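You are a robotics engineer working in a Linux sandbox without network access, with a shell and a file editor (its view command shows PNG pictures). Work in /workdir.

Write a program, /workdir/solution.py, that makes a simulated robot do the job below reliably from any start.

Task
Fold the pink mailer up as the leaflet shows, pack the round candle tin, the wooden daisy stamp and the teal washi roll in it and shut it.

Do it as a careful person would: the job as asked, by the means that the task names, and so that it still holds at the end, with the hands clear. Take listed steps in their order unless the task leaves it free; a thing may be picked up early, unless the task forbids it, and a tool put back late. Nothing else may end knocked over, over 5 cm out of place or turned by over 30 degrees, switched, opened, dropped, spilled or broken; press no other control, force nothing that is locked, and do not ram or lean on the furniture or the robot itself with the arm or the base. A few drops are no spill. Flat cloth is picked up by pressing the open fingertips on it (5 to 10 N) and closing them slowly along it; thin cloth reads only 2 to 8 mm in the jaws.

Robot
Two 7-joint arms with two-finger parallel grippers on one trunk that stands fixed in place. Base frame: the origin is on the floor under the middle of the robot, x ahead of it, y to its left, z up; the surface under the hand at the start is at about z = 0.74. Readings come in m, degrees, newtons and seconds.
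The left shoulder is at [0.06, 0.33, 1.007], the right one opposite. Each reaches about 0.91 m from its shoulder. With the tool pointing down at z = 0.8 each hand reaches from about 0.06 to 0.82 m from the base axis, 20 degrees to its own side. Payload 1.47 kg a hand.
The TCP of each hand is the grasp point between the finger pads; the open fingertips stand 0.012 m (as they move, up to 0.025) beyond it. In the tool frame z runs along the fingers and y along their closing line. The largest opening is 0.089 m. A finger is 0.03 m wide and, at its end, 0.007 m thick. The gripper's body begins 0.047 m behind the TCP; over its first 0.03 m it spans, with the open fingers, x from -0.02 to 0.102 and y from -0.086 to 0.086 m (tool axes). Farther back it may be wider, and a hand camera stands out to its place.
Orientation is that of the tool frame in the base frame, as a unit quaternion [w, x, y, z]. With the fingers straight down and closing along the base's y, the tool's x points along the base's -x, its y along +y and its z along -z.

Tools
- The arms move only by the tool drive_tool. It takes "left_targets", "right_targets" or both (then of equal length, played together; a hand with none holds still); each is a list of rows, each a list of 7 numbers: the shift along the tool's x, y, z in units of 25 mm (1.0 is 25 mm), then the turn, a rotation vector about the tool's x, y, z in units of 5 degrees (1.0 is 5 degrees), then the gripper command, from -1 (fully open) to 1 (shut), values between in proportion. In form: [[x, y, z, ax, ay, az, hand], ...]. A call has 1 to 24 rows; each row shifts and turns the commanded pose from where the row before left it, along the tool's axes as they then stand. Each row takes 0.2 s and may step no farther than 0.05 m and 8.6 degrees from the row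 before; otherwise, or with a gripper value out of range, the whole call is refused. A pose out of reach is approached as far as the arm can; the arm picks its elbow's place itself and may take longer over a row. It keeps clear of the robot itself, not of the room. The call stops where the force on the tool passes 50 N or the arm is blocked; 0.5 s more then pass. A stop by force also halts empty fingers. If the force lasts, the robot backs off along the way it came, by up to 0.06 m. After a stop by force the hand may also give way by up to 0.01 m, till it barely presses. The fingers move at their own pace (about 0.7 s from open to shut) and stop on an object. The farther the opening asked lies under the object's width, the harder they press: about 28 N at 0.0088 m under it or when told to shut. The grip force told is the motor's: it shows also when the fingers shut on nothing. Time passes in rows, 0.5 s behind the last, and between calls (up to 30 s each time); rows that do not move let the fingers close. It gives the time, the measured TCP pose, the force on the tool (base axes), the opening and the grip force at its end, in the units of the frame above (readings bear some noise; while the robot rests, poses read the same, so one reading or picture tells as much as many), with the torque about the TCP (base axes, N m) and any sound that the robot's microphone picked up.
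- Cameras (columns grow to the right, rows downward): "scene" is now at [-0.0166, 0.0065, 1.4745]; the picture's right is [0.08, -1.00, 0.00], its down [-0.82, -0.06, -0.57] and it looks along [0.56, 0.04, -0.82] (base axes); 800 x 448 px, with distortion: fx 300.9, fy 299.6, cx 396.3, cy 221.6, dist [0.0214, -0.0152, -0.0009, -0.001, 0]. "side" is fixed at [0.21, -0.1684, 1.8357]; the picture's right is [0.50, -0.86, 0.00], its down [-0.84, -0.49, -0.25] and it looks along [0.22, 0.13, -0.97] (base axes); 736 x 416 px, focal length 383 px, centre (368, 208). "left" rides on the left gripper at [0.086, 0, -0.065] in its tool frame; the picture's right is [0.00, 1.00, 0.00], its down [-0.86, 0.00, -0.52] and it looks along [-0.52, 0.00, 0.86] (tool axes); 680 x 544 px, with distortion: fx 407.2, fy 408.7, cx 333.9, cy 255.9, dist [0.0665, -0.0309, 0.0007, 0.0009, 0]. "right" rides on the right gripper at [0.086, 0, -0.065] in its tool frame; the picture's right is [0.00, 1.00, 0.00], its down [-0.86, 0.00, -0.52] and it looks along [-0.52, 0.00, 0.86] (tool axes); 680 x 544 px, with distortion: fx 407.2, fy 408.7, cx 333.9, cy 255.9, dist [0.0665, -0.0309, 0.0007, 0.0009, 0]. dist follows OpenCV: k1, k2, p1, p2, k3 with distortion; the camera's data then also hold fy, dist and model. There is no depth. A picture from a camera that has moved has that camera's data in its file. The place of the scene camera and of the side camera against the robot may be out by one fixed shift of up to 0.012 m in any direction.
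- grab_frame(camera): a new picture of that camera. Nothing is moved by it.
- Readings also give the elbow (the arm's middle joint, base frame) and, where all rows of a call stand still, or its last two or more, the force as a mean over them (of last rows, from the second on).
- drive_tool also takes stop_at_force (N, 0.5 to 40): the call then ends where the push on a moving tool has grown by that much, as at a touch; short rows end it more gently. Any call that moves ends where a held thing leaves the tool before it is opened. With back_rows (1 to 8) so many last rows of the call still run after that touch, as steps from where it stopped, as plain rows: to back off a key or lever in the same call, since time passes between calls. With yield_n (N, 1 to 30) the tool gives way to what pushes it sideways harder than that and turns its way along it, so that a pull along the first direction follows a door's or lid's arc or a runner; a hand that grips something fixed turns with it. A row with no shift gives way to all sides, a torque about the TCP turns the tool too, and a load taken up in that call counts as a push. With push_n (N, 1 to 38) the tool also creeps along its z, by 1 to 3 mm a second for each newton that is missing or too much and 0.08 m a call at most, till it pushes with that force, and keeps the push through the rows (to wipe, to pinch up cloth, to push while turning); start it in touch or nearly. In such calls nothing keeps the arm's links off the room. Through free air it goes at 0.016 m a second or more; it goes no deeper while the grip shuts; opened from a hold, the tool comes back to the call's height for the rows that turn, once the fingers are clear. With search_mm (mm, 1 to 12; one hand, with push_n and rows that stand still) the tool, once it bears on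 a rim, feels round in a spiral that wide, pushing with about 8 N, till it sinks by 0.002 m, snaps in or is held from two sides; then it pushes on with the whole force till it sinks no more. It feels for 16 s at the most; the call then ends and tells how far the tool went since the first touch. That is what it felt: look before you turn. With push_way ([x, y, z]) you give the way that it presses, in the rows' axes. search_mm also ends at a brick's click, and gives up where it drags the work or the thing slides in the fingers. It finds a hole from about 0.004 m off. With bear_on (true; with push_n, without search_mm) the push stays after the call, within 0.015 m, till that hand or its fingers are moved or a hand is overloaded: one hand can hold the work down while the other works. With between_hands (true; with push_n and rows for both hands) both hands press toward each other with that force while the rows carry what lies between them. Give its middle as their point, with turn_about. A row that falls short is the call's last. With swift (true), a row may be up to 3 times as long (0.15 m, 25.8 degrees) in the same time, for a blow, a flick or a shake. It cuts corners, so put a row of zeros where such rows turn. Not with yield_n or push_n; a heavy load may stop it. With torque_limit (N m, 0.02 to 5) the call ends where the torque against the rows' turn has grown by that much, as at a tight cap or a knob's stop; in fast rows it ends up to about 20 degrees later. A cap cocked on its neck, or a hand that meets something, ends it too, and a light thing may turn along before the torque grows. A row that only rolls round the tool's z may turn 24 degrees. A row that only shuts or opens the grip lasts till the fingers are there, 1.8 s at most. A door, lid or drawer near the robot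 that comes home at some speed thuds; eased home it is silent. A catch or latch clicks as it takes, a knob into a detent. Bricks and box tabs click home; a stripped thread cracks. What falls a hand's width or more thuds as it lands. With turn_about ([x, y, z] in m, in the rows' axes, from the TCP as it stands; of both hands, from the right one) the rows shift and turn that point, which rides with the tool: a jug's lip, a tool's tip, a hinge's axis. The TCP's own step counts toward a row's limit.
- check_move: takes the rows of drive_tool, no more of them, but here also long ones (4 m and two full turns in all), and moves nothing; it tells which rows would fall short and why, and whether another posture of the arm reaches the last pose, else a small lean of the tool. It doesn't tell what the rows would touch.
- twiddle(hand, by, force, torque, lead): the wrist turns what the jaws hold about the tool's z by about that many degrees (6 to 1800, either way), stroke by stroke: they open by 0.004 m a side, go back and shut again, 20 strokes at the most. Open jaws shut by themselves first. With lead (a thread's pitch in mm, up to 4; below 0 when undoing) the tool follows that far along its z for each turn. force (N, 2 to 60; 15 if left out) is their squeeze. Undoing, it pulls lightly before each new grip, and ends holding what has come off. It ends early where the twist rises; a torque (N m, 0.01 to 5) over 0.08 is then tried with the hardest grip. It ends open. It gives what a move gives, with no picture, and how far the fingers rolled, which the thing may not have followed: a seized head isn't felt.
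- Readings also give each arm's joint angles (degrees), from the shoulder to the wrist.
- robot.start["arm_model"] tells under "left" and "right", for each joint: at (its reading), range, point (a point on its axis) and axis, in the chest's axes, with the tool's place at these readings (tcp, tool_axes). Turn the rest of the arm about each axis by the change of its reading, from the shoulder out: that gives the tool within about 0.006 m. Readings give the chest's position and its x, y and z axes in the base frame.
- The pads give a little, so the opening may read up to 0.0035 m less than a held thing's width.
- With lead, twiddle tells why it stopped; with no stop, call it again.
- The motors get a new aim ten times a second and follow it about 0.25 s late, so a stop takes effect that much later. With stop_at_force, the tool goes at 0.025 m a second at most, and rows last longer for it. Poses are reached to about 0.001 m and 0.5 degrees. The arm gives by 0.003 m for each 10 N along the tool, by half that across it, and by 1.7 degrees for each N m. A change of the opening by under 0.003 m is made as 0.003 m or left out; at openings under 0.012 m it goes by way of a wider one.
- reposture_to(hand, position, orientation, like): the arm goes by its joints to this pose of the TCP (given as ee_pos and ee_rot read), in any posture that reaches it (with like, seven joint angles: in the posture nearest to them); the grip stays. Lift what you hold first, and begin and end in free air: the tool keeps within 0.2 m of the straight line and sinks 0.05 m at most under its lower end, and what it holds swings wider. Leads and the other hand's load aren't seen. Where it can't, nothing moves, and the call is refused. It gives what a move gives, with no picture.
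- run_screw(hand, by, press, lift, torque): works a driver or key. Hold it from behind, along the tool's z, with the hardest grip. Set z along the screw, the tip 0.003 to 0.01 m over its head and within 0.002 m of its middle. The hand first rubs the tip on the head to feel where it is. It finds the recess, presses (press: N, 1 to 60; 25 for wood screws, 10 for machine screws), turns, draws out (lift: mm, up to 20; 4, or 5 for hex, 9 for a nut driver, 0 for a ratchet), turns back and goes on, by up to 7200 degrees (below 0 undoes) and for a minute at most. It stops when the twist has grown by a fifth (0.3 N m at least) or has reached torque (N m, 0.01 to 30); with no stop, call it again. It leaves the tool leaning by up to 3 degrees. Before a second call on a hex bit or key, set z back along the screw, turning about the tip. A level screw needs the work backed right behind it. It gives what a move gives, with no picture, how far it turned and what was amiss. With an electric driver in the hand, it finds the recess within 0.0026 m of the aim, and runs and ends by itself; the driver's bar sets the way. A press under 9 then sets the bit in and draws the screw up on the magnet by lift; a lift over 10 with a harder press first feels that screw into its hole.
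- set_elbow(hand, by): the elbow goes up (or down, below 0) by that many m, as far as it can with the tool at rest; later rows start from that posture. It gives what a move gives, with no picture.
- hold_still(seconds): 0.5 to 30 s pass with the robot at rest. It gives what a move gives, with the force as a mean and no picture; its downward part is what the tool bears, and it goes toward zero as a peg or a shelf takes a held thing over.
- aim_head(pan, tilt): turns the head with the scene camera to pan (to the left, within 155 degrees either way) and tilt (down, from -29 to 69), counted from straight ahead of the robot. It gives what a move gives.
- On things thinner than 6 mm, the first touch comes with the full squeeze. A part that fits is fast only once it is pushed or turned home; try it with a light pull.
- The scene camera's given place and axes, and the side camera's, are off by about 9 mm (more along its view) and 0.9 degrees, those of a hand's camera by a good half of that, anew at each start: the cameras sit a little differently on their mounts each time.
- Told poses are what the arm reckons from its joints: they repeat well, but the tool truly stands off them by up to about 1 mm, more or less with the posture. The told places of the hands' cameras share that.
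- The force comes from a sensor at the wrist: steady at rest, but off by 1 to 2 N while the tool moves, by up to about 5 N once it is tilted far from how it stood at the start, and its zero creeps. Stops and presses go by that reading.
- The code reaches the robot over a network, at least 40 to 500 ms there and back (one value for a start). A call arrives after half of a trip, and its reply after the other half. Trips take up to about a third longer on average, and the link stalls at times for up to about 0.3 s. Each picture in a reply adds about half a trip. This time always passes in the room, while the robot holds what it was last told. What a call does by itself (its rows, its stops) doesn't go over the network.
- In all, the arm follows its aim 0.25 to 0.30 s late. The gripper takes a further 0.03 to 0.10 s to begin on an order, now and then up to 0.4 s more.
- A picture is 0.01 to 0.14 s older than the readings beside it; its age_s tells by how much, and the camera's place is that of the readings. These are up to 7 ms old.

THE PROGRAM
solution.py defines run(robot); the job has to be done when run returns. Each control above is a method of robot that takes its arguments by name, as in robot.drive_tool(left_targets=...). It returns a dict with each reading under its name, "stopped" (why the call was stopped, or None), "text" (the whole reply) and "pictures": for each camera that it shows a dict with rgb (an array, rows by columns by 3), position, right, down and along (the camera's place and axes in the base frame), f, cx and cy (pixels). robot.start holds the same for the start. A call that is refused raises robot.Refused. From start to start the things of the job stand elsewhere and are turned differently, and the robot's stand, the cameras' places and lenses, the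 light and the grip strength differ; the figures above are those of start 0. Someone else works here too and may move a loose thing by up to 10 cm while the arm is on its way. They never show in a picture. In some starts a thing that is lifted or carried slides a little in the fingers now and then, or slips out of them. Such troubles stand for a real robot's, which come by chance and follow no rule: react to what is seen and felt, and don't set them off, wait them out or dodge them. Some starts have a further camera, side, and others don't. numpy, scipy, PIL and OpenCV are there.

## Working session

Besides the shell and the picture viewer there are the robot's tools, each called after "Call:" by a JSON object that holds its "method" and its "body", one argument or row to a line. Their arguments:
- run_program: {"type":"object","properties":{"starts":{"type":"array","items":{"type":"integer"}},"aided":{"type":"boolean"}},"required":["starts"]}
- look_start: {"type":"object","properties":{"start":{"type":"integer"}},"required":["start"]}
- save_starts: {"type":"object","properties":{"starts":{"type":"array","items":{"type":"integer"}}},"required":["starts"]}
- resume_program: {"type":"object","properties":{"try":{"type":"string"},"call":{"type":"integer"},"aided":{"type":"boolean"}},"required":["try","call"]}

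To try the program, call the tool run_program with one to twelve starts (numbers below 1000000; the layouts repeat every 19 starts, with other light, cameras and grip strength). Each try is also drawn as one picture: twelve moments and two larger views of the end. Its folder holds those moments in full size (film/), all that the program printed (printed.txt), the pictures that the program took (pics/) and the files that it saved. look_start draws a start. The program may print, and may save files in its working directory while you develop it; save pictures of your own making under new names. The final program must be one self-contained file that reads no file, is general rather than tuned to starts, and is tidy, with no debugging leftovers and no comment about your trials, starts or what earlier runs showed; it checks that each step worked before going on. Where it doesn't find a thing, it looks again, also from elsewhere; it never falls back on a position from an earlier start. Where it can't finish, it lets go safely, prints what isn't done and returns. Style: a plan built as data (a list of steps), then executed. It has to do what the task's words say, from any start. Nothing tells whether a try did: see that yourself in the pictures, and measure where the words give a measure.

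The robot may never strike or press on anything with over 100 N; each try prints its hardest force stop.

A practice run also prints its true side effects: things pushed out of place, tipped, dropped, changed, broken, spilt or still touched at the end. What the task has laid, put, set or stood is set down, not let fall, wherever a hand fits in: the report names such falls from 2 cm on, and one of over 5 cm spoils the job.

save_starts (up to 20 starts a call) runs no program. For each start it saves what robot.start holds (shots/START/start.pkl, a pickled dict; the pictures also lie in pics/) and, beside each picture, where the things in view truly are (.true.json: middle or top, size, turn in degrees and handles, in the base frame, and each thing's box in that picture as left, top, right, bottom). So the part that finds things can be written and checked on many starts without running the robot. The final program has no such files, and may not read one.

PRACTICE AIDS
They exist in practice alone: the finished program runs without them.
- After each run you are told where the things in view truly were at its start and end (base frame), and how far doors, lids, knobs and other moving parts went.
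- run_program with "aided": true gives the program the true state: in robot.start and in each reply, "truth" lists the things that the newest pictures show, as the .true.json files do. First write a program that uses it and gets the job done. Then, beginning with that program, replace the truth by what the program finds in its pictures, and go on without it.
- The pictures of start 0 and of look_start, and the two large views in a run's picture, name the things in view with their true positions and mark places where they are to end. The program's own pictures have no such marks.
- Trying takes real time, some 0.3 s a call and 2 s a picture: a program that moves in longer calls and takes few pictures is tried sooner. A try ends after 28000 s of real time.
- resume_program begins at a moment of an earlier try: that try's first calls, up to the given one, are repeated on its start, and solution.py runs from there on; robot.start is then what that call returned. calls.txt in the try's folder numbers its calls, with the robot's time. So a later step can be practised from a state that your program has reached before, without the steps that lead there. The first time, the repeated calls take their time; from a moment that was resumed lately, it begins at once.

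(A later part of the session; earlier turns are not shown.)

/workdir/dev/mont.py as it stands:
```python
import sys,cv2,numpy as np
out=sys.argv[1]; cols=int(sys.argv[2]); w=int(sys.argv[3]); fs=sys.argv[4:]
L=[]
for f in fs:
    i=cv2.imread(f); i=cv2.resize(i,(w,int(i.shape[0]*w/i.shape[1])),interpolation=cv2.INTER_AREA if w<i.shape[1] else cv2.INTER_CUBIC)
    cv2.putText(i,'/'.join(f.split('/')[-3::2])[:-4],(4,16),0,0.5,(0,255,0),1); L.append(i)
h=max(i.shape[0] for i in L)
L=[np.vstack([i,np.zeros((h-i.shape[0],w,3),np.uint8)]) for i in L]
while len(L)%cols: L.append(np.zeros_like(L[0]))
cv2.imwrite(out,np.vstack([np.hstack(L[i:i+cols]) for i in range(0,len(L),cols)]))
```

```bash
cd /workdir; head -8 runs/040_start10/printed.txt | cut -c1-200; ls runs/040_start10/pics; python dev/mont.py v/b.png 2 700 runs/040_start10/pics/*right.png runs/040_start10/film/11*
```

```text
   prise 0.4 [-0.1, 0.0, 0.1] [11.0, -0.8, -0.2]
#94 prised | F=80 B=78 eLF=-36 eRF=81 eLB=-28 eRB=94 tR=7 iR=67 | ([0, 0, 1], 0.0, 0) L[-43, -2, 8][1, 0, 27] R[193, 0, 55][4, 0, 8]
#96 set | F=80 B=78 eLF=-36 eRF=81 eLB=-28 eRB=94 iR=31 | ([0, 0, 1], 0.0, 0) L[-43, -2, 8][0, 0, 28] R[199, 0, 66][0, 0, 0]
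#98 (198, 25) | F=80 B=78 eLF=-36 eRF=81 eLB=-28 eRB=94 oR=2 tR=2 iR=36 | ([0, 0, 1], 0.0, 0) L[-43, -2, 8][0, 0, 27] R[213, 0, 19][0, 0, -1]
#99 (185, 45) | F=80 B=78 eLF=-36 eRF=81 eLB=-28 eRB=94 oR=9 tR=5 iR=44 | ([0, 0, 1], 0.0, 0) L[-43, -2, 8][0, 0, 28] R[200, -1, 38][1, 0, -1]
#100 (165, 62) | F=80 B=78 eLF=-36 eRF=81 eLB=-28 eRB=94 oR=17 tR=9 iR=55 | ([0, 0, 1], 0.0, 0) L[-43, -2, 8][0, 0, 27] R[180, -1, 55][1, 1, -1]
#101 (140, 75) | F=80 B=78 eLF=-36 eRF=81 eLB=-28 eRB=94 oR=30 tR=12 iR=66 | ([0, 0, 1], 0.0, 0) L[-43, -2, 8][1, 0, 27] R[155, -1, 68][2, -1, 0]
#102 (115, 82) | F=80 B=78 eLF=-36 eRF=81 eLB=-28 eRB=94 oR=46 tR=12 iR=71 | ([0, 0, 1], 0.0, 0) L[-43, -2, 8][0, 0, 27] R[130, -1, 75][2, 1, 0]
119_scene.json
119_scene.png
120_scene.json
120_scene.png
128_right.json
128_right.png
```

View /workdir/v/b.png

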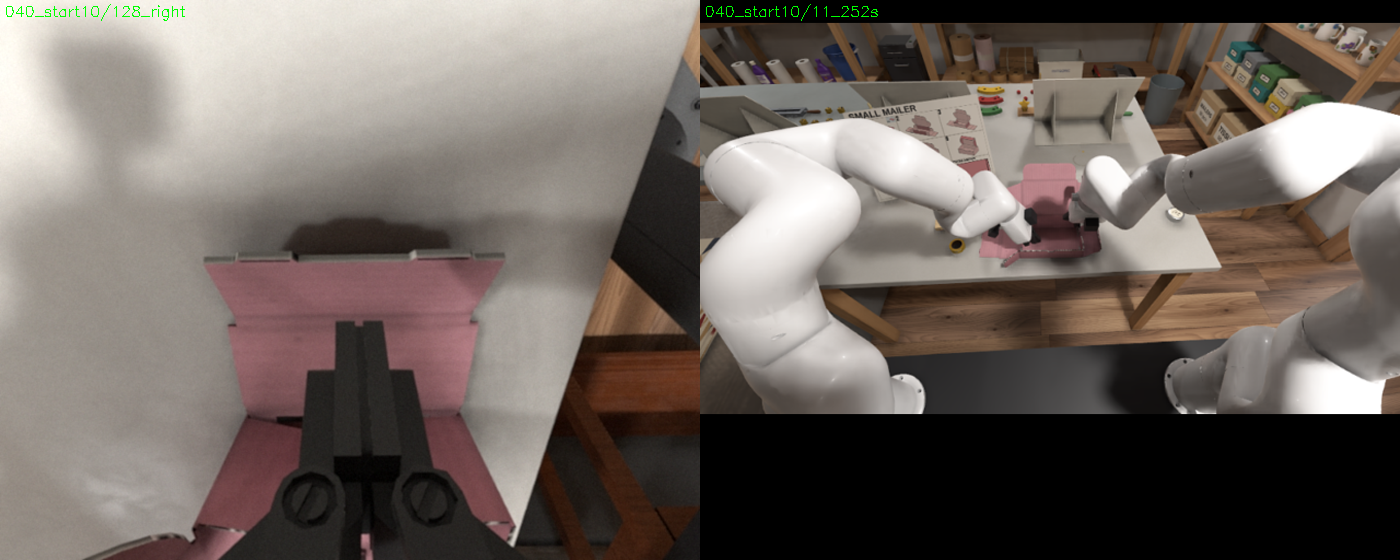

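```bash
cd /workdir; ls; wc -l src/* dev/*; cat src/a_core.py
```

```text
__pycache__
dev
pics
runs
shots
solution.py
src
start0
v
  272 src/a_core.py
   59 src/b_model.py
  230 src/c_fold.py
   72 src/dbg.py
   15 dev/cam.py
   34 dev/clr.py
   17 dev/fitc.py
    9 dev/k1.py
   28 dev/kin.py
   35 dev/lib0.py
  192 dev/lib1.py
    2 dev/m.sh
    3 dev/mk.sh
   10 dev/mont.py
   17 dev/ov.py
   13 dev/r1.py
   15 dev/r2.py
   10 dev/r3.py
   52 dev/st1.py
    1 dev/st10.py
 1086 total
from collections import namedtuple

import cv2
import numpy as np
from scipy.spatial.transform import Rotation

# Lengths are in mm, angles in degrees, forces in N.
HAND = {1: 'right', -1: 'left'}
TABLE = 740.0
CARD = 2.9
UP = np.array([0.0, 0.0, 1.0])

Way = namedtuple('Way', 'p R gap')


class Trouble(Exception):
    """A step did not go as it should."""


# ---------------------------------------------------------------- geometry

def cos(angle):
    return np.cos(np.radians(angle))


def sin(angle):
    return np.sin(np.radians(angle))


def wrap(angle):
    return (angle + 180.0) % 360.0 - 180.0


def unit(v):
    return np.asarray(v, float) / np.linalg.norm(v)


def turn(axis, angle):
    return Rotation.from_rotvec(unit(axis) * np.radians(angle)).as_matrix()


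def turn_between(Ra, Rb):
    """Rotation vector from Ra to Rb, in the axes of Ra."""
    return np.degrees(Rotation.from_matrix(Ra.T @ Rb).as_rotvec())


def span(first, last, step):
    return np.linspace(first, last, int(np.ceil(abs(last - first) / step)) + 1)


def tool_axes(facing, lean=(0, 0)):
    """Fingers down, hand camera toward the bearing 'facing', wrist leaning toward +x and +y."""
    R = turn(UP, facing) @ np.diag([1.0, -1.0, -1.0])
    tilt = np.hypot(*lean)
    return turn([-lean[1], lean[0], 0], tilt) @ R if tilt > 1e-9 else R


def facing_and_lean(R):
    back = -R[:, 2]
    level = np.hypot(back[0], back[1])
    lean = back[:2] / max(level, 1e-9) * np.degrees(np.arctan2(level, back[2]))
    upright = tool_axes(0, lean).T @ R
    return -np.degrees(np.arctan2(upright[1, 0], upright[0, 0])), lean


def finger_reach(gap):
    """How far the fingertips stand beyond the TCP."""
    return np.interp(gap, [0, 10, 22, 44, 67, 89], [24.4, 25.1, 25.3, 23.9, 19.5, 12.7])


def tip_extent(R, direction, gap=0.0):
    """How far the outline of the fingertips reaches from their middle in a direction."""
    return 15.0 * abs(R[:, 0] @ direction) + (6.5 + gap / 2) * abs(R[:, 1] @ direction)


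class Frame:
    """A frame on the table top; with side = -1 its x axis is mirrored."""

    def __init__(self, x, y, yaw, side=1):
        self.x, self.y, self.yaw, self.side = x, y, yaw, side
        self.origin = np.array([x, y, TABLE])
        self.axes = turn(UP, yaw) @ np.diag([side, 1.0, 1.0])

    def mirrored(self, side):
        return Frame(self.x, self.y, self.yaw, side)

    def world(self, point):
        return self.origin + np.asarray(point, float) @ self.axes.T

    def local(self, point):
        return (np.asarray(point, float) - self.origin) @ self.axes

    def way(self, point, facing=0, lean=(0, 0), gap=0.0, on=(0, 0, 0)):
        """The pose that puts the spot 'on' (tool axes, from the middle of the fingertips) at point."""
        R = tool_axes(facing, lean)
        tcp = np.asarray(point, float) - R @ (np.asarray(on, float) + [0, 0, finger_reach(gap)])
        return Way(self.world(tcp), self.axes @ R @ np.diag([1.0, self.side, 1.0]), gap)


def shifted(way, by, gap=None):
    return Way(way.p + by, way.R, way.gap if gap is None else gap)


def tip_of(way):
    return way.p + way.R[:, 2] * finger_reach(way.gap)


# ---------------------------------------------------------------- arms

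class Arm:
    """Kinematics and give of one arm."""
    REST = np.array([30.0, 15, 0, 100, 0, 70, 20])
    JOINT_STIFFNESS = np.array([450.0, 1200, 2000, 720, 700, 1500, 1e5]) * 1000

    def __init__(self, start, hand):
        model = start['arm_model'][hand]
        chest, axes = np.array(start['chest position']), np.array(start['chest axes'])
        self.at = np.array(model['at'])
        self.low, self.high = np.array(model['range']).T
        self.points = (np.array(model['point']) @ axes + chest) * 1000
        self.axes = np.array([unit(a) for a in np.array(model['axis']) @ axes])
        self.tcp = (np.array(model['tcp']) @ axes + chest) * 1000
        u, _, v = np.linalg.svd((np.array(model['tool_axes']) @ axes).T)
        self.R = u @ v

    def forward(self, joints):
        turns = Rotation.from_rotvec(self.axes * np.radians(joints - self.at)[:, None]).as_matrix()
        R, t = np.eye(3), np.zeros(3)
        points, axes = np.empty((7, 3)), np.empty((7, 3))
        for i in range(7):
            points[i], axes[i] = R @ self.points[i] + t, R @ self.axes[i]
            R = R @ turns[i]
            t = points[i] - R @ self.points[i]
        return R @ self.tcp + t, R @ self.R, points, axes

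    def solve(self, way, roll):
        """Joint angles for a pose, near the resting posture with the wrist rolled so, and the miss."""
        rest = np.r_[self.REST[:6], roll]
        joints = rest.copy()
        for i in range(50):
            p, R, points, axes = self.forward(joints)
            miss = np.r_[way.p - p, 300 * np.radians(R @ turn_between(R, way.R))]
            J = np.vstack([np.cross(axes, p - points).T, 300 * axes.T])
            inverse = J.T @ np.linalg.inv(J @ J.T + 100 * np.eye(6))
            step = inverse @ miss
            if i < 40:
                pull = 0.3 * np.radians(rest - joints) * [1, 1, 1, 0.3, 0.5, 0.3, 0.1]
                step += pull - inverse @ (J @ pull)
            step *= min(1.0, 0.35 / max(np.abs(step).max(), 1e-9))
            joints = np.clip(joints + np.degrees(step), self.low + 1, self.high - 1)
        return joints, np.linalg.norm(miss)

    def give(self, joints):
        """mm that the fingertips yield for each N on them."""
        p, R, points, axes = self.forward(joints)
        J = np.cross(axes, p + 24 * R[:, 2] - points).T
        return J / self.JOINT_STIFFNESS @ J.T + R * [0.18, 0.18, 0.3] @ R.T


class Rig:
    """The robot, driven by poses; hands are named by their side, 1 right and -1 left."""

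    def __init__(self, robot):
        self.robot, self.last = robot, robot.start
        self.arm = {side: Arm(robot.start, hand) for side, hand in HAND.items()}
        self.aim = {side: self.pose(side) for side in HAND}
        self.zero = {side: np.zeros(3) for side in HAND}
        self.heard = ''

    def reading(self, side, name):
        return np.array(self.last[HAND[side] + '_' + name])

    def pose(self, side):
        w, x, y, z = self.reading(side, 'ee_rot')
        R = Rotation.from_quat([x, y, z, w]).as_matrix()
        return Way(self.reading(side, 'ee_pos') * 1000, R, self.opening(side))

    def opening(self, side):
        return float(self.reading(side, 'finger_gap')) * 1000

    def joints(self, side):
        return self.reading(side, 'joint angles')

    def force(self, side):
        return self.reading(side, 'wrist_force') - self.zero[side]

    def give(self, side):
        return self.arm[side].give(self.joints(side))

    def settle(self, side):
        """In free air: take the measured pose as the aim, and the force reading as zero."""
        self.aim[side] = self.pose(side)._replace(gap=self.aim[side].gap)
        self.zero[side] = self.reading(side, 'wrist_force')

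    def drive(self, ways, step=40.0, swing=8.0, **options):
        """Play the poses of one or both hands, at most step mm and swing degrees a row."""
        rows = {side: [] for side in ways}
        for k in range(max(len(path) for path in ways.values())):
            legs = {side: (self.aim[side], path[min(k, len(path) - 1)]) for side, path in ways.items()}
            count = max(max(np.linalg.norm(b.p - a.p) / step, np.linalg.norm(turn_between(a.R, b.R)) / swing)
                        for a, b in legs.values())
            count = max(1, int(np.ceil(count - 1e-6)))
            for side, (a, b) in legs.items():
                spin, R = turn_between(a.R, b.R) / count, a.R
                grip = np.clip(1 - 2 * b.gap / 88.7, -1, 1)
                for _ in range(count):
                    rows[side].append([float(v) for v in (*(R.T @ (b.p - a.p) / count / 25), *(spin / 5), grip)])
                    R = R @ Rotation.from_rotvec(np.radians(spin)).as_matrix()
                self.aim[side] = b
        for i in range(0, len(next(iter(rows.values()))), 24):
            targets = {HAND[side] + '_targets': r[i:i + 24] for side, r in rows.items()}
            self.last = self.robot.drive_tool(**targets, **options)
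            self.heard += self.last['text']
            if self.last['stopped'] or 'out of reach' in self.last['text']:
                for side in ways:
                    self.aim[side] = self.pose(side)._replace(gap=self.aim[side].gap)
                raise Trouble('a move fell short: ' + (self.last['stopped'] or 'out of reach'))

    def move(self, side, *path, **options):
        self.drive({side: list(path)}, **options)

    def nudge(self, side, by, gap=None, **options):
        self.move(side, shifted(self.aim[side], np.asarray(by, float), gap), **options)

    def glide(self, side, goal, parts=4):
        """Poses on the way to goal that roll the wrist the way that keeps it inside its range."""
        ends = []
        for way in (self.aim[side], goal):
            facing, lean = facing_and_lean(way.R)
            ends.append(np.r_[way.p, side * (wrap(side * facing - 30) + 30), lean])
        between = [ends[0] + (ends[1] - ends[0]) * t for t in np.linspace(0, 1, parts + 1)[1:]]
        return [Way(v[:3], tool_axes(v[3], v[4:]), goal.gap) for v in between]

    def travel(self, goals, height=150.0):
        """Through free air: up to a height of the TCP over the table, across, and down to the goals."""
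        paths = {}
        for side, goal in goals.items():
            self.settle(side)
            start = self.aim[side]
            self.aim[side] = shifted(start, UP * max(0.0, TABLE + height - start.p[2]))
            over = shifted(goal, UP * max(0.0, TABLE + height - goal.p[2]))
            paths[side] = [self.aim[side], *self.glide(side, over), goal]
            self.aim[side] = start
        self.drive(paths)
        for side in goals:
            self.settle(side)

    def unwind(self, side, goal):
        """Go to goal by the joints, into the resting posture."""
        facing, _ = facing_and_lean(goal.R)
        joints, _ = self.arm[side].solve(goal, 20 - (wrap(side * facing - 30) + 30))
        x, y, z, w = Rotation.from_matrix(goal.R).as_quat()
        self.last = self.robot.reposture_to(hand=HAND[side], position=(goal.p / 1000).tolist(),
                                            orientation=[float(w), float(x), float(y), float(z)],
                                            like=joints.tolist())
        self.settle(side)

    def press(self, side, spot, force):
        """From just above, bear on a spot so that the fingers feel this force."""
        self.move(side, shifted(spot, 5 * UP), step=10)
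        self.settle(side)
        self.move(side, shifted(spot, -self.give(side) @ force * 0.9), step=4)
        self.nudge(side, -self.give(side) @ (force - self.force(side)), step=3)
        if abs(self.force(side)[2] - force[2]) > 0.4 * force[2]:
            raise Trouble('the holding hand does not bear as it should')

    def ease(self, side, rise=25.0):
        """Take the load off a pressing hand and lift it."""
        free = self.pose(side)._replace(gap=self.aim[side].gap)
        self.move(side, free, step=6)
        self.move(side, shifted(free, rise * UP), step=12)
        self.settle(side)
```

```bash
cd /workdir; cat src/b_model.py src/c_fold.py src/dbg.py; cat dev/m.sh dev/st10.py dev/clr.py
```

```text
# ---------------------------------------------------------------- the mailer
# Its frame: origin in the middle of the floor panel, y toward the lid, z up from the table.

HALF_LENGTH, HALF_WIDTH, WALL, LID_END = 98.3, 56.5, 57.9, 224.0
EAR_HINGE, WING_HINGE = 95.0, 86.8

Panel = namedtuple('Panel', 'parent outward hinge outline')


def bow(centre, radius, first, last):
    return [(centre[0] + radius * cos(a), centre[1] + radius * sin(a)) for a in span(first, last, 18)]


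def both_sides(half):
    return half + [(-x, y) for x, y in reversed(half)]


def blank():
    """Each panel as it lies in the flat blank, with the crease that joins it to its parent."""
    lid_hinge = HALF_WIDTH + WALL
    panels = {
        'floor': Panel(None, None, None, both_sides([(HALF_LENGTH, -HALF_WIDTH), (HALF_LENGTH, HALF_WIDTH)])),
        'front': Panel('floor', (0, -1), HALF_WIDTH,
                       both_sides([*bow((0, -114), 10, 80, 0), (EAR_HINGE, -114), (EAR_HINGE, -HALF_WIDTH)])),
        'back': Panel('floor', (0, 1), HALF_WIDTH, both_sides([(EAR_HINGE, HALF_WIDTH), (EAR_HINGE, lid_hinge)])),
        'lid': Panel('back', (0, 1), lid_hinge, both_sides([(WING_HINGE, lid_hinge), (WING_HINGE, LID_END)])),
        'tuck': Panel('lid', (0, 1), LID_END, both_sides([(82.5, LID_END), *bow((62.5, 255), 20, 0, 90)])),
    }
    ear = [(EAR_HINGE, 59), (146, 59), (146, 97), (122, 110), (EAR_HINGE, 111)]
    for side in (1, -1):
        parts = {
            ('ear', side, -1): ('front', EAR_HINGE, [(x, -y) for x, y in ear]),
            ('ear', side, 1): ('back', EAR_HINGE, ear),
            ('outer', side): ('floor', HALF_LENGTH,
                              [(HALF_LENGTH, -HALF_WIDTH), (156.3, -HALF_WIDTH), (156.3, HALF_WIDTH), (HALF_LENGTH, HALF_WIDTH)]),
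            ('top', side): (('outer', side), 156.3, [(156.3, -53), (163.2, -53), (163.2, 53), (156.3, 53)]),
            ('inner', side): (('top', side), 163.2, [(163.2, -52), (218, -50), (218, 50), (163.2, 52)]),
            ('wing', side): ('lid', WING_HINGE, [*bow((WING_HINGE, 166), 49, -90, 0), (135.8, 200), (WING_HINGE, 217)]),
        }
        for name, (parent, hinge, outline) in parts.items():
            panels[name] = Panel(parent, (side, 0), hinge, [(side * x, y) for x, y in outline])
    return panels


PANELS = blank()


def placements(angles):
    """For each panel the turn and shift that take it from the flat blank to its folded place."""
    placed = {'floor': (np.eye(3), np.zeros(3))}
    for name, panel in PANELS.items():
        if panel.parent:
            outward = np.array([*panel.outward, 0.0])
            pivot = outward * panel.hinge + CARD / 2 * UP
            fold = turn(np.cross(outward, UP), angles.get(name, 0.0))
            R, t = placed[panel.parent]
            placed[name] = (R @ fold, t + R @ (pivot - fold @ pivot))
    return placed

# ---------------------------------------------------------------- folding



def aside(job, side):
    return job.box.mirrored(side).way((230, 0, 190))


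def hold(job, side, spot, facing, lean, force, height=150.0):
    """Bear on the card with shut fingers; spot, facing, lean and force as for the right hand."""
    frame = job.box.mirrored(side)
    rise = CARD + tip_extent(tool_axes(facing, lean), UP)
    way = frame.way((*spot, rise), facing, lean)
    job.rig.travel({side: shifted(way, 30 * UP)}, height)
    job.rig.press(side, way, frame.axes @ np.array(force, float))


def let_go(job, side):
    job.rig.ease(side)
    job.rig.travel({side: aside(job, side)})


def touch_table(rig, side, way):
    """Feel for the table under a pose whose fingertips are at its level; returns how much higher it is."""
    rig.move(side, shifted(way, 6 * UP), step=12)
    rig.settle(side)
    rig.move(side, shifted(way, -rig.give(side) @ (5 * UP)), step=3)
    found = rig.pose(side).p[2] - way.p[2]
    if found > 1.9:
        raise Trouble('the fingers came down on something')
    return found if rig.force(side)[2] > 1.5 else 0.0


def shove(job, goal, corners):
    """Slide the flat blank to goal, caged by fingers in two opposite inner corners of its outline."""
    rig, start = job.rig, job.box
    swing = wrap(goal.yaw - start.yaw)

    def cage(t, slack, z):
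        box = Frame(start.x + t * (goal.x - start.x), start.y + t * (goal.y - start.y), start.yaw + t * swing)
        ways = {}
        for side, (corner, normals) in corners.items():
            R = tool_axes(-90 * side)
            normals = np.array(normals, float)
            clear = [tip_extent(R, box.axes @ [*n, 0]) + slack for n in normals]
            tip = box.world([*(corner + np.linalg.solve(normals, clear)), z[side]])
            ways[side] = Way(tip + finger_reach(0) * UP, R, 0.0)
        return ways

    level = {side: 0.0 for side in HAND}
    landing = cage(0, 7, level)
    rig.travel({side: shifted(way, 25 * UP) for side, way in landing.items()})
    level = {side: touch_table(rig, side, way) + 0.6 for side, way in landing.items()}
    count = max(np.hypot(goal.x - start.x, goal.y - start.y) / 12, abs(swing) / 3, 1)
    path = [cage(0, 7, level), *(cage(t, 0.8, level) for t in span(0, 1, 1 / count))]
    rig.drive({side: [ways[side] for ways in path] for side in HAND}, step=14)
    show(job, 'shoved')
    away = cage(1, 7, level)
    rig.drive({side: [away[side], shifted(away[side], 30 * UP)] for side in HAND}, step=15)


def prise(job, side, edge, normal, outward, length, push, top, facing, lean=(0, 0)):
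    """Raise a flap that lies flat by the friction of a fingertip pressed against its edge."""
    rig, frame = job.rig, job.box.mirrored(side)
    edge, normal, outward = (np.array([*v, 0.0]) for v in (edge, normal, outward))
    on = (-15 * np.sign(tool_axes(facing)[:, 0] @ normal), 0, 0)

    def at(point):
        return frame.way(point, facing, lean, on=on)

    rig.travel({side: at(edge + 8 * normal + 25 * UP)})
    level = touch_table(rig, side, at(edge + 8 * normal)) + 0.4
    edge = edge + level * UP
    give = frame.axes.T @ rig.give(side) @ frame.axes
    rig.move(side, at(edge + 7 * normal + UP), at(edge + 5 * normal), at(edge), at(edge - give @ (push * normal)), step=3)
    found = frame.local(rig.pose(side).p) - frame.local(at(edge).p)
    felt = rig.force(side) @ frame.axes @ normal
    print('   prise', r1(level), r1(found), r1(rig.force(side) @ frame.axes))
    if felt < 0.3 * push:
        raise Trouble('the fingertip does not meet the edge of the flap')
    edge = edge + (found @ normal) * normal
    hinge, axis = edge - length * outward, np.cross(outward, UP)
    arc = []
    for angle in span(0, top, 5):
        R = turn(axis, angle)
        load = R @ (push * normal - min(angle / 15, 1) * 0.25 * push * UP)
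        arc.append(at(hinge + R @ (length * outward) - give @ load))
    rig.move(side, *arc, step=12)
    show(job, 'prised')
    rig.move(side, at(hinge + turn(axis, top) @ ((length + 12) * outward)), step=6)


def front_wall(job, side):
    rig, frame = job.rig, job.box.mirrored(side)
    hold(job, -side, (5, 16), 0, (30, 5), (0, -3, 28))
    show(job, 'held')

    def at(y, z, lean):
        return frame.way((55, y, z), 90, (0, lean), on=(15, 0, 0))

    def arc(angle):
        return at(-HALF_WIDTH - 48 * cos(angle) - 1.5 * sin(angle), 1.5 + 48 * sin(angle) - 1.5 * cos(angle), -25)

    rig.travel({side: at(-130, 20, -25)})
    rig.move(side, at(-125, -17, -25), at(-104, -17, -25), *map(arc, span(-10, 40, 10)), step=10)
    show(job, 'F40')
    rig.move(side, *map(arc, span(50, 105, 12)), step=12)
    show(job, 'F105')
    rig.move(side, at(-30, 46, -15), at(-12, 42, -5), at(3, 32, 0), at(9, 13, 0), step=5)
    show(job, 'over')
    rig.move(side, at(-5, 40, 0), at(-35, 45, -25), at(-58, 50, -25), at(-90, 50, -25), step=15)
    show(job, 'front')
    rig.travel({side: aside(job, side)})
    let_go(job, -side)


def swung(frame, way, pivot, axis, angle):
    """A pose turned about a line of the frame."""
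    R = turn(frame.axes @ axis * frame.side, angle)
    pivot = frame.world(pivot)
    return Way(pivot + R @ (way.p - pivot), R @ way.R, way.gap)


def crease_back(job, side, goal):
    rig, frame = job.rig, job.box.mirrored(side)
    hold(job, -side, (55, 78), 0, (30, 0), (0, 0, 22))
    grip = frame.way((55, -HALF_WIDTH - 3.5, 30), 0, (0, -7))
    rig.travel({side: shifted(grip, 45 * UP, 36)})
    rig.move(side, shifted(grip, 0, 36), step=15)
    rig.move(side, grip)
    show(job, 'pinched %.1f' % rig.opening(side))

    def raised(angle):
        return swung(frame, grip, (0, HALF_WIDTH, 1.5), (1, 0, 0), -angle)

    rig.move(side, *map(raised, span(0, 50, 4)))
    show(job, 'up'); qs(rig)
    rig.move(side, *map(raised, span(50, 20, 5)))
    show(job, 'back')
    let_go(job, -side)
    rig.move(side, *map(raised, span(20, 1, 4)))
    placed = goal.mirrored(side).way((55, -HALF_WIDTH - 3.5, 30), 0, (0, -7))
    rig.move(side, shifted(placed, UP), placed, step=12)
    show(job, 'placed')
    rig.nudge(side, 0, 30)
    rig.travel({side: aside(job, side)})


def back_wall(job, side, held=False):
    rig, frame = job.rig, job.box.mirrored(side)
    if not held: hold(job, -side, (-30, -14), 270, (0, -12), (0, 2, 28))
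    show(job, 'held'); qs(rig)

    def at(angle, radius, x, lean):
        point = (x, HALF_WIDTH + radius * cos(angle) + 1.5 * sin(angle), 1.5 + radius * sin(angle) - 1.5 * cos(angle))
        return frame.way(point, 90, lean, on=(-15, 0, 0))

    rig.travel({side: frame.way((110, 228, 50), 90, (40, 8), on=(-15, 0, 0))})
    rig.move(side, at(10, 165, 91, (40, 8)), *(at(a, 145, 91, (40, 8)) for a in span(12, 50, 7)), step=15)
    show(job, 'B50'); qs(rig)
    rig.move(side, *(at(a, 140, 88, (40, 8)) for a in span(57, 85, 7)), at(92, 125, 80, (38, 18)), step=15)
    show(job, 'B90')
    rig.move(side, at(95, 95, 65, (30, 22)), at(97, 70, 50, (25, 24)), at(100, 52, 42, (20, 25)), step=15)
    show(job, 'B100'); qs(rig)
    give = rig.give(side) @ frame.axes
    rig.move(side, *(shifted(at(a, 52, 36, (8, 25)), -give @ [0, 6, up]) for a, up in ((115, 2), (130, 7), (145, 14), (156, 20))), step=5)
    show(job, 'Bover')
    for _ in range(2):
        rig.nudge(side, at(156, 52, 36, (8, 25)).p - rig.pose(side).p, step=3)
        show(job, 'Bover')
    rig.move(side, *(at(a, 50, 38, (10, 27)) for a in span(150, 110, 10)), at(95, 50, 55, (28, 25)), at(75, 55, 75, (42, 22)), step=10)
    show(job, 'released'); qs(rig)
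    rig.move(side, *(frame.way(p, 90, (45, 15)) for p in ((95, 118, 35), (180, 125, 50))))
    show(job, 'out')
    rig.travel({side: aside(job, side)})
    let_go(job, -side)


def ear_way(frame, end, angle, radius=34.0):
    """The shut fingers against the outer face of an ear that stands at this angle."""
    late = np.clip((angle - 30) / 110, 0, 1)
    lean = (40 - 15 * late, -22 * late * end)
    along = np.array([cos(angle), -end * sin(angle), 0])
    normal = np.array([sin(angle), end * cos(angle), 0])
    rise = 18 + tip_extent(tool_axes(180, lean), UP)
    hinge = np.array([EAR_HINGE, end * (HALF_WIDTH + 2), rise])
    return frame.way(hinge + radius * along + (CARD / 2 + tip_extent(tool_axes(180, lean), normal)) * normal, 180, lean)


def ear(job, side, end):
    rig, frame = job.rig, job.box.mirrored(side)
    first = ear_way(frame, end, 15)
    behind = shifted(first, frame.axes @ [-5, 60 * end, 0])
    rig.travel({side: shifted(behind, frame.axes @ [30, 0, 30])})
    rig.move(side, behind, first, *(ear_way(frame, end, a) for a in span(30, 90, 15)), step=12)
    show(job, 'e90')
    rig.move(side, *(ear_way(frame, end, a) for a in span(105, 150, 15)), step=10)
    show(job, 'e150')
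    for a in (165, 175, 185):
        rig.move(side, ear_way(frame, end, a), step=10)
        show(job, a)
    rig.move(side, *(ear_way(frame, end, a) for a in span(170, 50, 15)), step=12)
    show(job, 'back')
    rig.nudge(side, frame.axes @ [40, 0, 40])


def side_wall(job, side):
    rig, frame = job.rig, job.box.mirrored(side)
    prise(job, side, (218, 0), (1, 0), (1, 0), 58, 10, 70, 0, (1, 0))
    grab(rig, HAND[side]); show(job, 'set')

    def under(x, z, lean=25):
        return frame.way((x, 0, z), 0, (lean, 0), on=(-15, 0, 0))

    rig.move(side, under(232, 50), under(226, 15), under(206, 14), step=15)
    for p in ((198, 25), (185, 45), (165, 62), (140, 75), (115, 82), (95, 82)):
        rig.move(side, under(*p), step=10)
        show(job, p)
    rig.move(side, under(75, 79, 15), step=10); show(job, 'top')

    def inner(x, z, gap, facing=90):
        return frame.way((x, 0, z), facing, (0, -15), gap, on=(0, -gap / 2, 0))

    rig.move(side, inner(75, 78, 0, 45), inner(68, 72, 0), step=10); show(job, 'turned')
    for p in ((62, 68, 0), (60, 68, 46), (58, 58, 46), (58, 45, 46), (62, 32, 42), (72, 26, 32), (82, 24, 20), (90, 24, 10), (93, 24, 4)):
        rig.move(side, inner(*p), step=5)
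        show(job, f'{p} {rig.opening(side):.1f}')
    rig.move(side, inner(80, 24, 30), step=5); show(job, 'open')
    rig.nudge(side, 60 * UP); grab(rig, HAND[side]); show(job, 'up')
np.set_printoptions(suppress=True,linewidth=200)
SH={'front wall':'F','back wall':'B','left front ear':'eLF','right front ear':'eRF','left back ear':'eLB','right back ear':'eRB','left outer wall':'oL','right outer wall':'oR','left wall top':'tL','right wall top':'tR','left inner wall':'iL','right inner wall':'iR','lid':'lid','left lid wing':'wL','right lid wing':'wR','tuck flap':'tuck'}
def r1(v): return np.round(v,1).tolist()
def r0(v): return np.round(v).astype(int).tolist()
_ri=Rig.__init__
def _init(s,robot):
    if 'arm_model' not in robot.start:
        for k in ('arm_model','chest position','chest axes'): robot.start.setdefault(k,ST10[k])
    _ri(s,robot)
Rig.__init__=_init
def grab(rig,c):
    r=rig.robot.grab_frame(camera=c)
    if 'truth' in r: rig.last['truth']=r['truth']
    return r
def true_box(rig):
    m=[t for t in rig.last.get('truth',[]) if t['name']=='pink mailer']
    if not m: return None
    return Frame(m[0]['centre'][0]*1000,m[0]['centre'][1]*1000,m[0]['yaw'])
def true_angles(rig): return {SH.get(t['name'][12:]):t['now'] for t in rig.last.get('truth',[]) if 'moves' in t}
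def show(job,label):
    rig=job.rig; T=true_angles(rig); B=job.box.mirrored(1)
    m=[t for t in rig.last.get('truth',[]) if t['name']=='pink mailer']
    box=(r0(B.local(np.array(m[0]['centre'])*1000)),r1(wrap(m[0]['yaw']-B.yaw)),m[0]['tilt']) if m else ''
    print(label,'|',' '.join(f"{k}={T[k]:.0f}" for k in SH.values() if k in T and abs(T[k])>1.5),'|',box,
      *[f"{n}{r0(B.local(tip_of(rig.pose(s))))}{r0(rig.force(s)@B.axes)}" for n,s in (('L',-1),('R',1)) if rig.pose(s).p[2]<TABLE+190])
def qs(rig): print('   q',r0(rig.joints(-1)),r0(rig.joints(1)))
def hand_balls(gap):
    e=finger_reach(gap); g=gap/2; B=[]
    for sg in (-1,1):
        B+=[(x,sg*(g+5),s-e,8) for x in (-8,8) for s in (8,22,36)]
        B+=[(0,sg*(g+15),52-e,14),(0,sg*(38+0.39*gap),45+0.2*gap,15)]
        B+=[(0,sg*24,s,30) for s in (76,105)]+[(0,sg*10,140,38)]
    B+=[(-40,0,104,22),(92,0,83,20),(62,0,108,8),(0,0,180,42),(0,0,225,48)]
    return np.array(B,float)
def balls(A,q,gap):
    p,R,P,X=A.forward(q); H=hand_balls(gap)
    C=[np.c_[p+(H[:,:3]*[1,1,-1])@R.T,H[:,3]]]
    C.append([[*(P[5]+k*30*X[5]),50] for k in (-1,1)])
    C.append([[*(P[5]+(P[3]-P[5])*t),55] for t in np.linspace(0.15,1,7)])
    C.append([[*(P[3]+(P[1]-P[3])*t),65] for t in np.linspace(0.2,1,5)])
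    return np.vstack(C)
_drive=Rig.drive
def _d2(s,ways,**kw):
    n=len(s.heard); _drive(s,ways,**kw)
    for l in s.heard[n:].split('\n'):
        if 'sound' in l or 'heard' in l or 'click' in l: print('   >>',l[:160])
    a,c=[balls(s.arm[h],s.joints(h),s.opening(h)) for h in HAND]
    D=np.linalg.norm(a[:,None,:3]-c[None,:,:3],axis=2)-a[:,None,3]-c[None,:,3]
    if D.min()<15: print('   NEAR',round(D.min()),r0(np.unravel_index(D.argmin(),D.shape)))
    for h in ways:
        A=s.arm[h]; q=s.joints(h); m=np.minimum(q-A.low,A.high-q)
        if m.min()<4: print('   LIMIT',HAND[h],r0(q))
Rig.drive=_d2
class Job:
    def __init__(s,robot):
        s.rig=Rig(robot); s.box=true_box(s.rig)
        if s.box is None: s.look()
    def look(s,cam='scene'):
        grab(s.rig,cam); s.box=true_box(s.rig) or s.box
class Count:
    def __init__(s,robot,n=0): s._r=robot; s.n=n; s.start=robot.start; s.Refused=robot.Refused
    def __getattr__(s,k):
        f=getattr(s._r,k)
        def g(**kw): s.n+=1; return f(**kw)
        return g
_show=show
def show(job,label): _show(job,f"#{getattr(job.rig.robot,'n','')} {label}")
def guarded(f):
    def run(robot):
        try: f(robot)
        except Trouble as e: print('TROUBLE',str(e)[:170])
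    return run
#!/bin/bash
cd /workdir; cat dev/st10.py src/a_core.py src/b_*.py src/dbg.py src/c_*.py - > solution.py; python -m py_compile solution.py
ST10={"arm_model": {"left": {"at": [50.72, -9.08, -21.58, 117.43, -3.52, 71.15, -149.53], "range": [[-175.0, 175.0], [-116.0, 118.0], [-175.0, 175.0], [-3.0, 181.0], [-175.0, 175.0], [-95.0, 178.0], [-175.0, 175.0]], "point": [[0.06, 0.33, 0.0], [0.06, 0.33, 0.0], [0.0307, 0.3658, 0.2893], [0.0762, 0.3407, 0.297], [0.3793, 0.1674, 0.259], [0.3793, 0.1674, 0.259], [0.4446, 0.1289, 0.1619]], "axis": [[0.0, 0.0, -1.0], [0.7741, 0.6331, 0.0], [0.0999, -0.1221, -0.9875], [0.4899, 0.8698, -0.058], [-0.8147, 0.4805, 0.3247], [0.5081, 0.8613, 0.0001], [0.0014, -0.001, 1.0]], "slides": [False, False, False, False, False, False, False], "tcp": [0.4444, 0.1291, 0.0121], "tool_axes": [[-1.0, 0.0011, 0.0014], [0.0011, 1.0, 0.001], [-0.0014, 0.001, -1.0]]}, "right": {"at": [84.22, -49.14, -52.92, 127.82, -37.23, 87.71, -135.0], "range": [[-175.0, 175.0], [-116.0, 118.0], [-175.0, 175.0], [-3.0, 181.0], [-175.0, 175.0], [-95.0, 178.0], [-175.0, 175.0]], "point": [[0.06, -0.33, 0.0], [0.06, -0.33, 0.0], [0.0377, -0.5505, 0.1917], [0.0814, -0.5341, 0.2156], [0.3579, -0.3229, 0.2633], [0.3579, -0.3229, 0.2633], [0.4115, -0.2692, 0.1662]], "axis": [[0.0, 0.0, 1.0], [-0.9949, 0.1007, 0.0], [-0.0762, -0.7525, 0.6542], [-0.5472, 0.58, 0.6034], [0.7051, 0.7079, -0.041], [-0.7086, 0.7057, -0.0014], [0.0003, -0.0017, -1.0]], "slides": [False, False, False, False, False, False, False], "tcp": [0.4116, -0.2694, 0.0164], "tool_axes": [[-1.0, -0.0021, -0.0002], [-0.0021, 1.0, -0.0017], [0.0003, -0.0017, -1.0]]}}, "chest position": [-0.0, -0.0001, 1.0069], "chest axes": [[1.0, 0.0, 0.0], [0.0, 1.0, 0.0], [0.0, 0.0, 1.0]]}
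import sys
for f in ('dev/st10.py','src/a_core.py','src/b_model.py','src/dbg.py'): exec(open('/workdir/'+f).read())
def hand_pts(gap):
    e=finger_reach(gap); g=gap/2; P=[]; N=[]
    def add(n,xs,ys,ss):
        for x in xs:
            for y in ys:
                for s in ss: P.append((x,y,e-s)); N.append(n)
    for sg in (-1,1):
        add('tip',(-15,0,15),(sg*g,sg*(g+6.5)),(0,5,10))
        add('fing',(-15,0,15),(sg*g,sg*(g+13)),(18,27,36,45))
        for t in (.25,.5,.75,1): add('link',(-15,0,15),(sg*((g+13)*(1-t)+t*(52+0.39*gap)),),(45+t*(20+0.1*gap),))
        add('link',(-15,15),(sg*(52+0.3*gap),),(80,95))
    add('body',(-27,0,27),(-52,-26,0,26,52),(74,90,105)); add('body',(-38,0,38),(-52,0,52),(125,145,165,190))
    add('block',(-57,),(-20,0,20),(110,128,147))
    for a in range(0,360,45):
        add('cam',(92+20*cos(a),),(-20,0,20),(107+20*sin(a),)); add('l6',(48*cos(a),),(48*sin(a),),(220,260))
    return np.array(P),N
def clearance(way,angles,frame,skip=(),lim=8):
    P,N=hand_pts(way.gap); P=frame.local(way.p+P@way.R.T); out={}
    i=P[:,2].argmin()
    if N[i] not in('tip','fing') and P[i,2]<30: out['table']=(N[i],round(P[i,2]))
    for name,(R,t) in placements(angles).items():
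        if name in skip: continue
        Q=(P-t)@R; poly=np.array(PANELS[name].outline,np.float32)
        d2=np.array([max(0,-cv2.pointPolygonTest(poly,(float(q[0]),float(q[1])),True)) for q in Q])
        h=Q[:,2]-CARD/2; d=np.hypot(d2,h)-CARD/2; i=d.argmin(); ins=(d2==0)&(np.abs(h)<25)
        cross=ins.any() and h[ins].min()<0<h[ins].max()
        if cross: out[name]=('CROSS',round(min(-h[ins].min(),h[ins].max())))
        elif d[i]<lim: out[name]=(N[i],round(d[i]))
    return out
def hh(w1,w2):
    a=w1.p+hand_pts(w1.gap)[0]@w1.R.T; b=w2.p+hand_pts(w2.gap)[0]@w2.R.T
    return round(np.linalg.norm(a[:,None]-b[None],axis=2).min())
```

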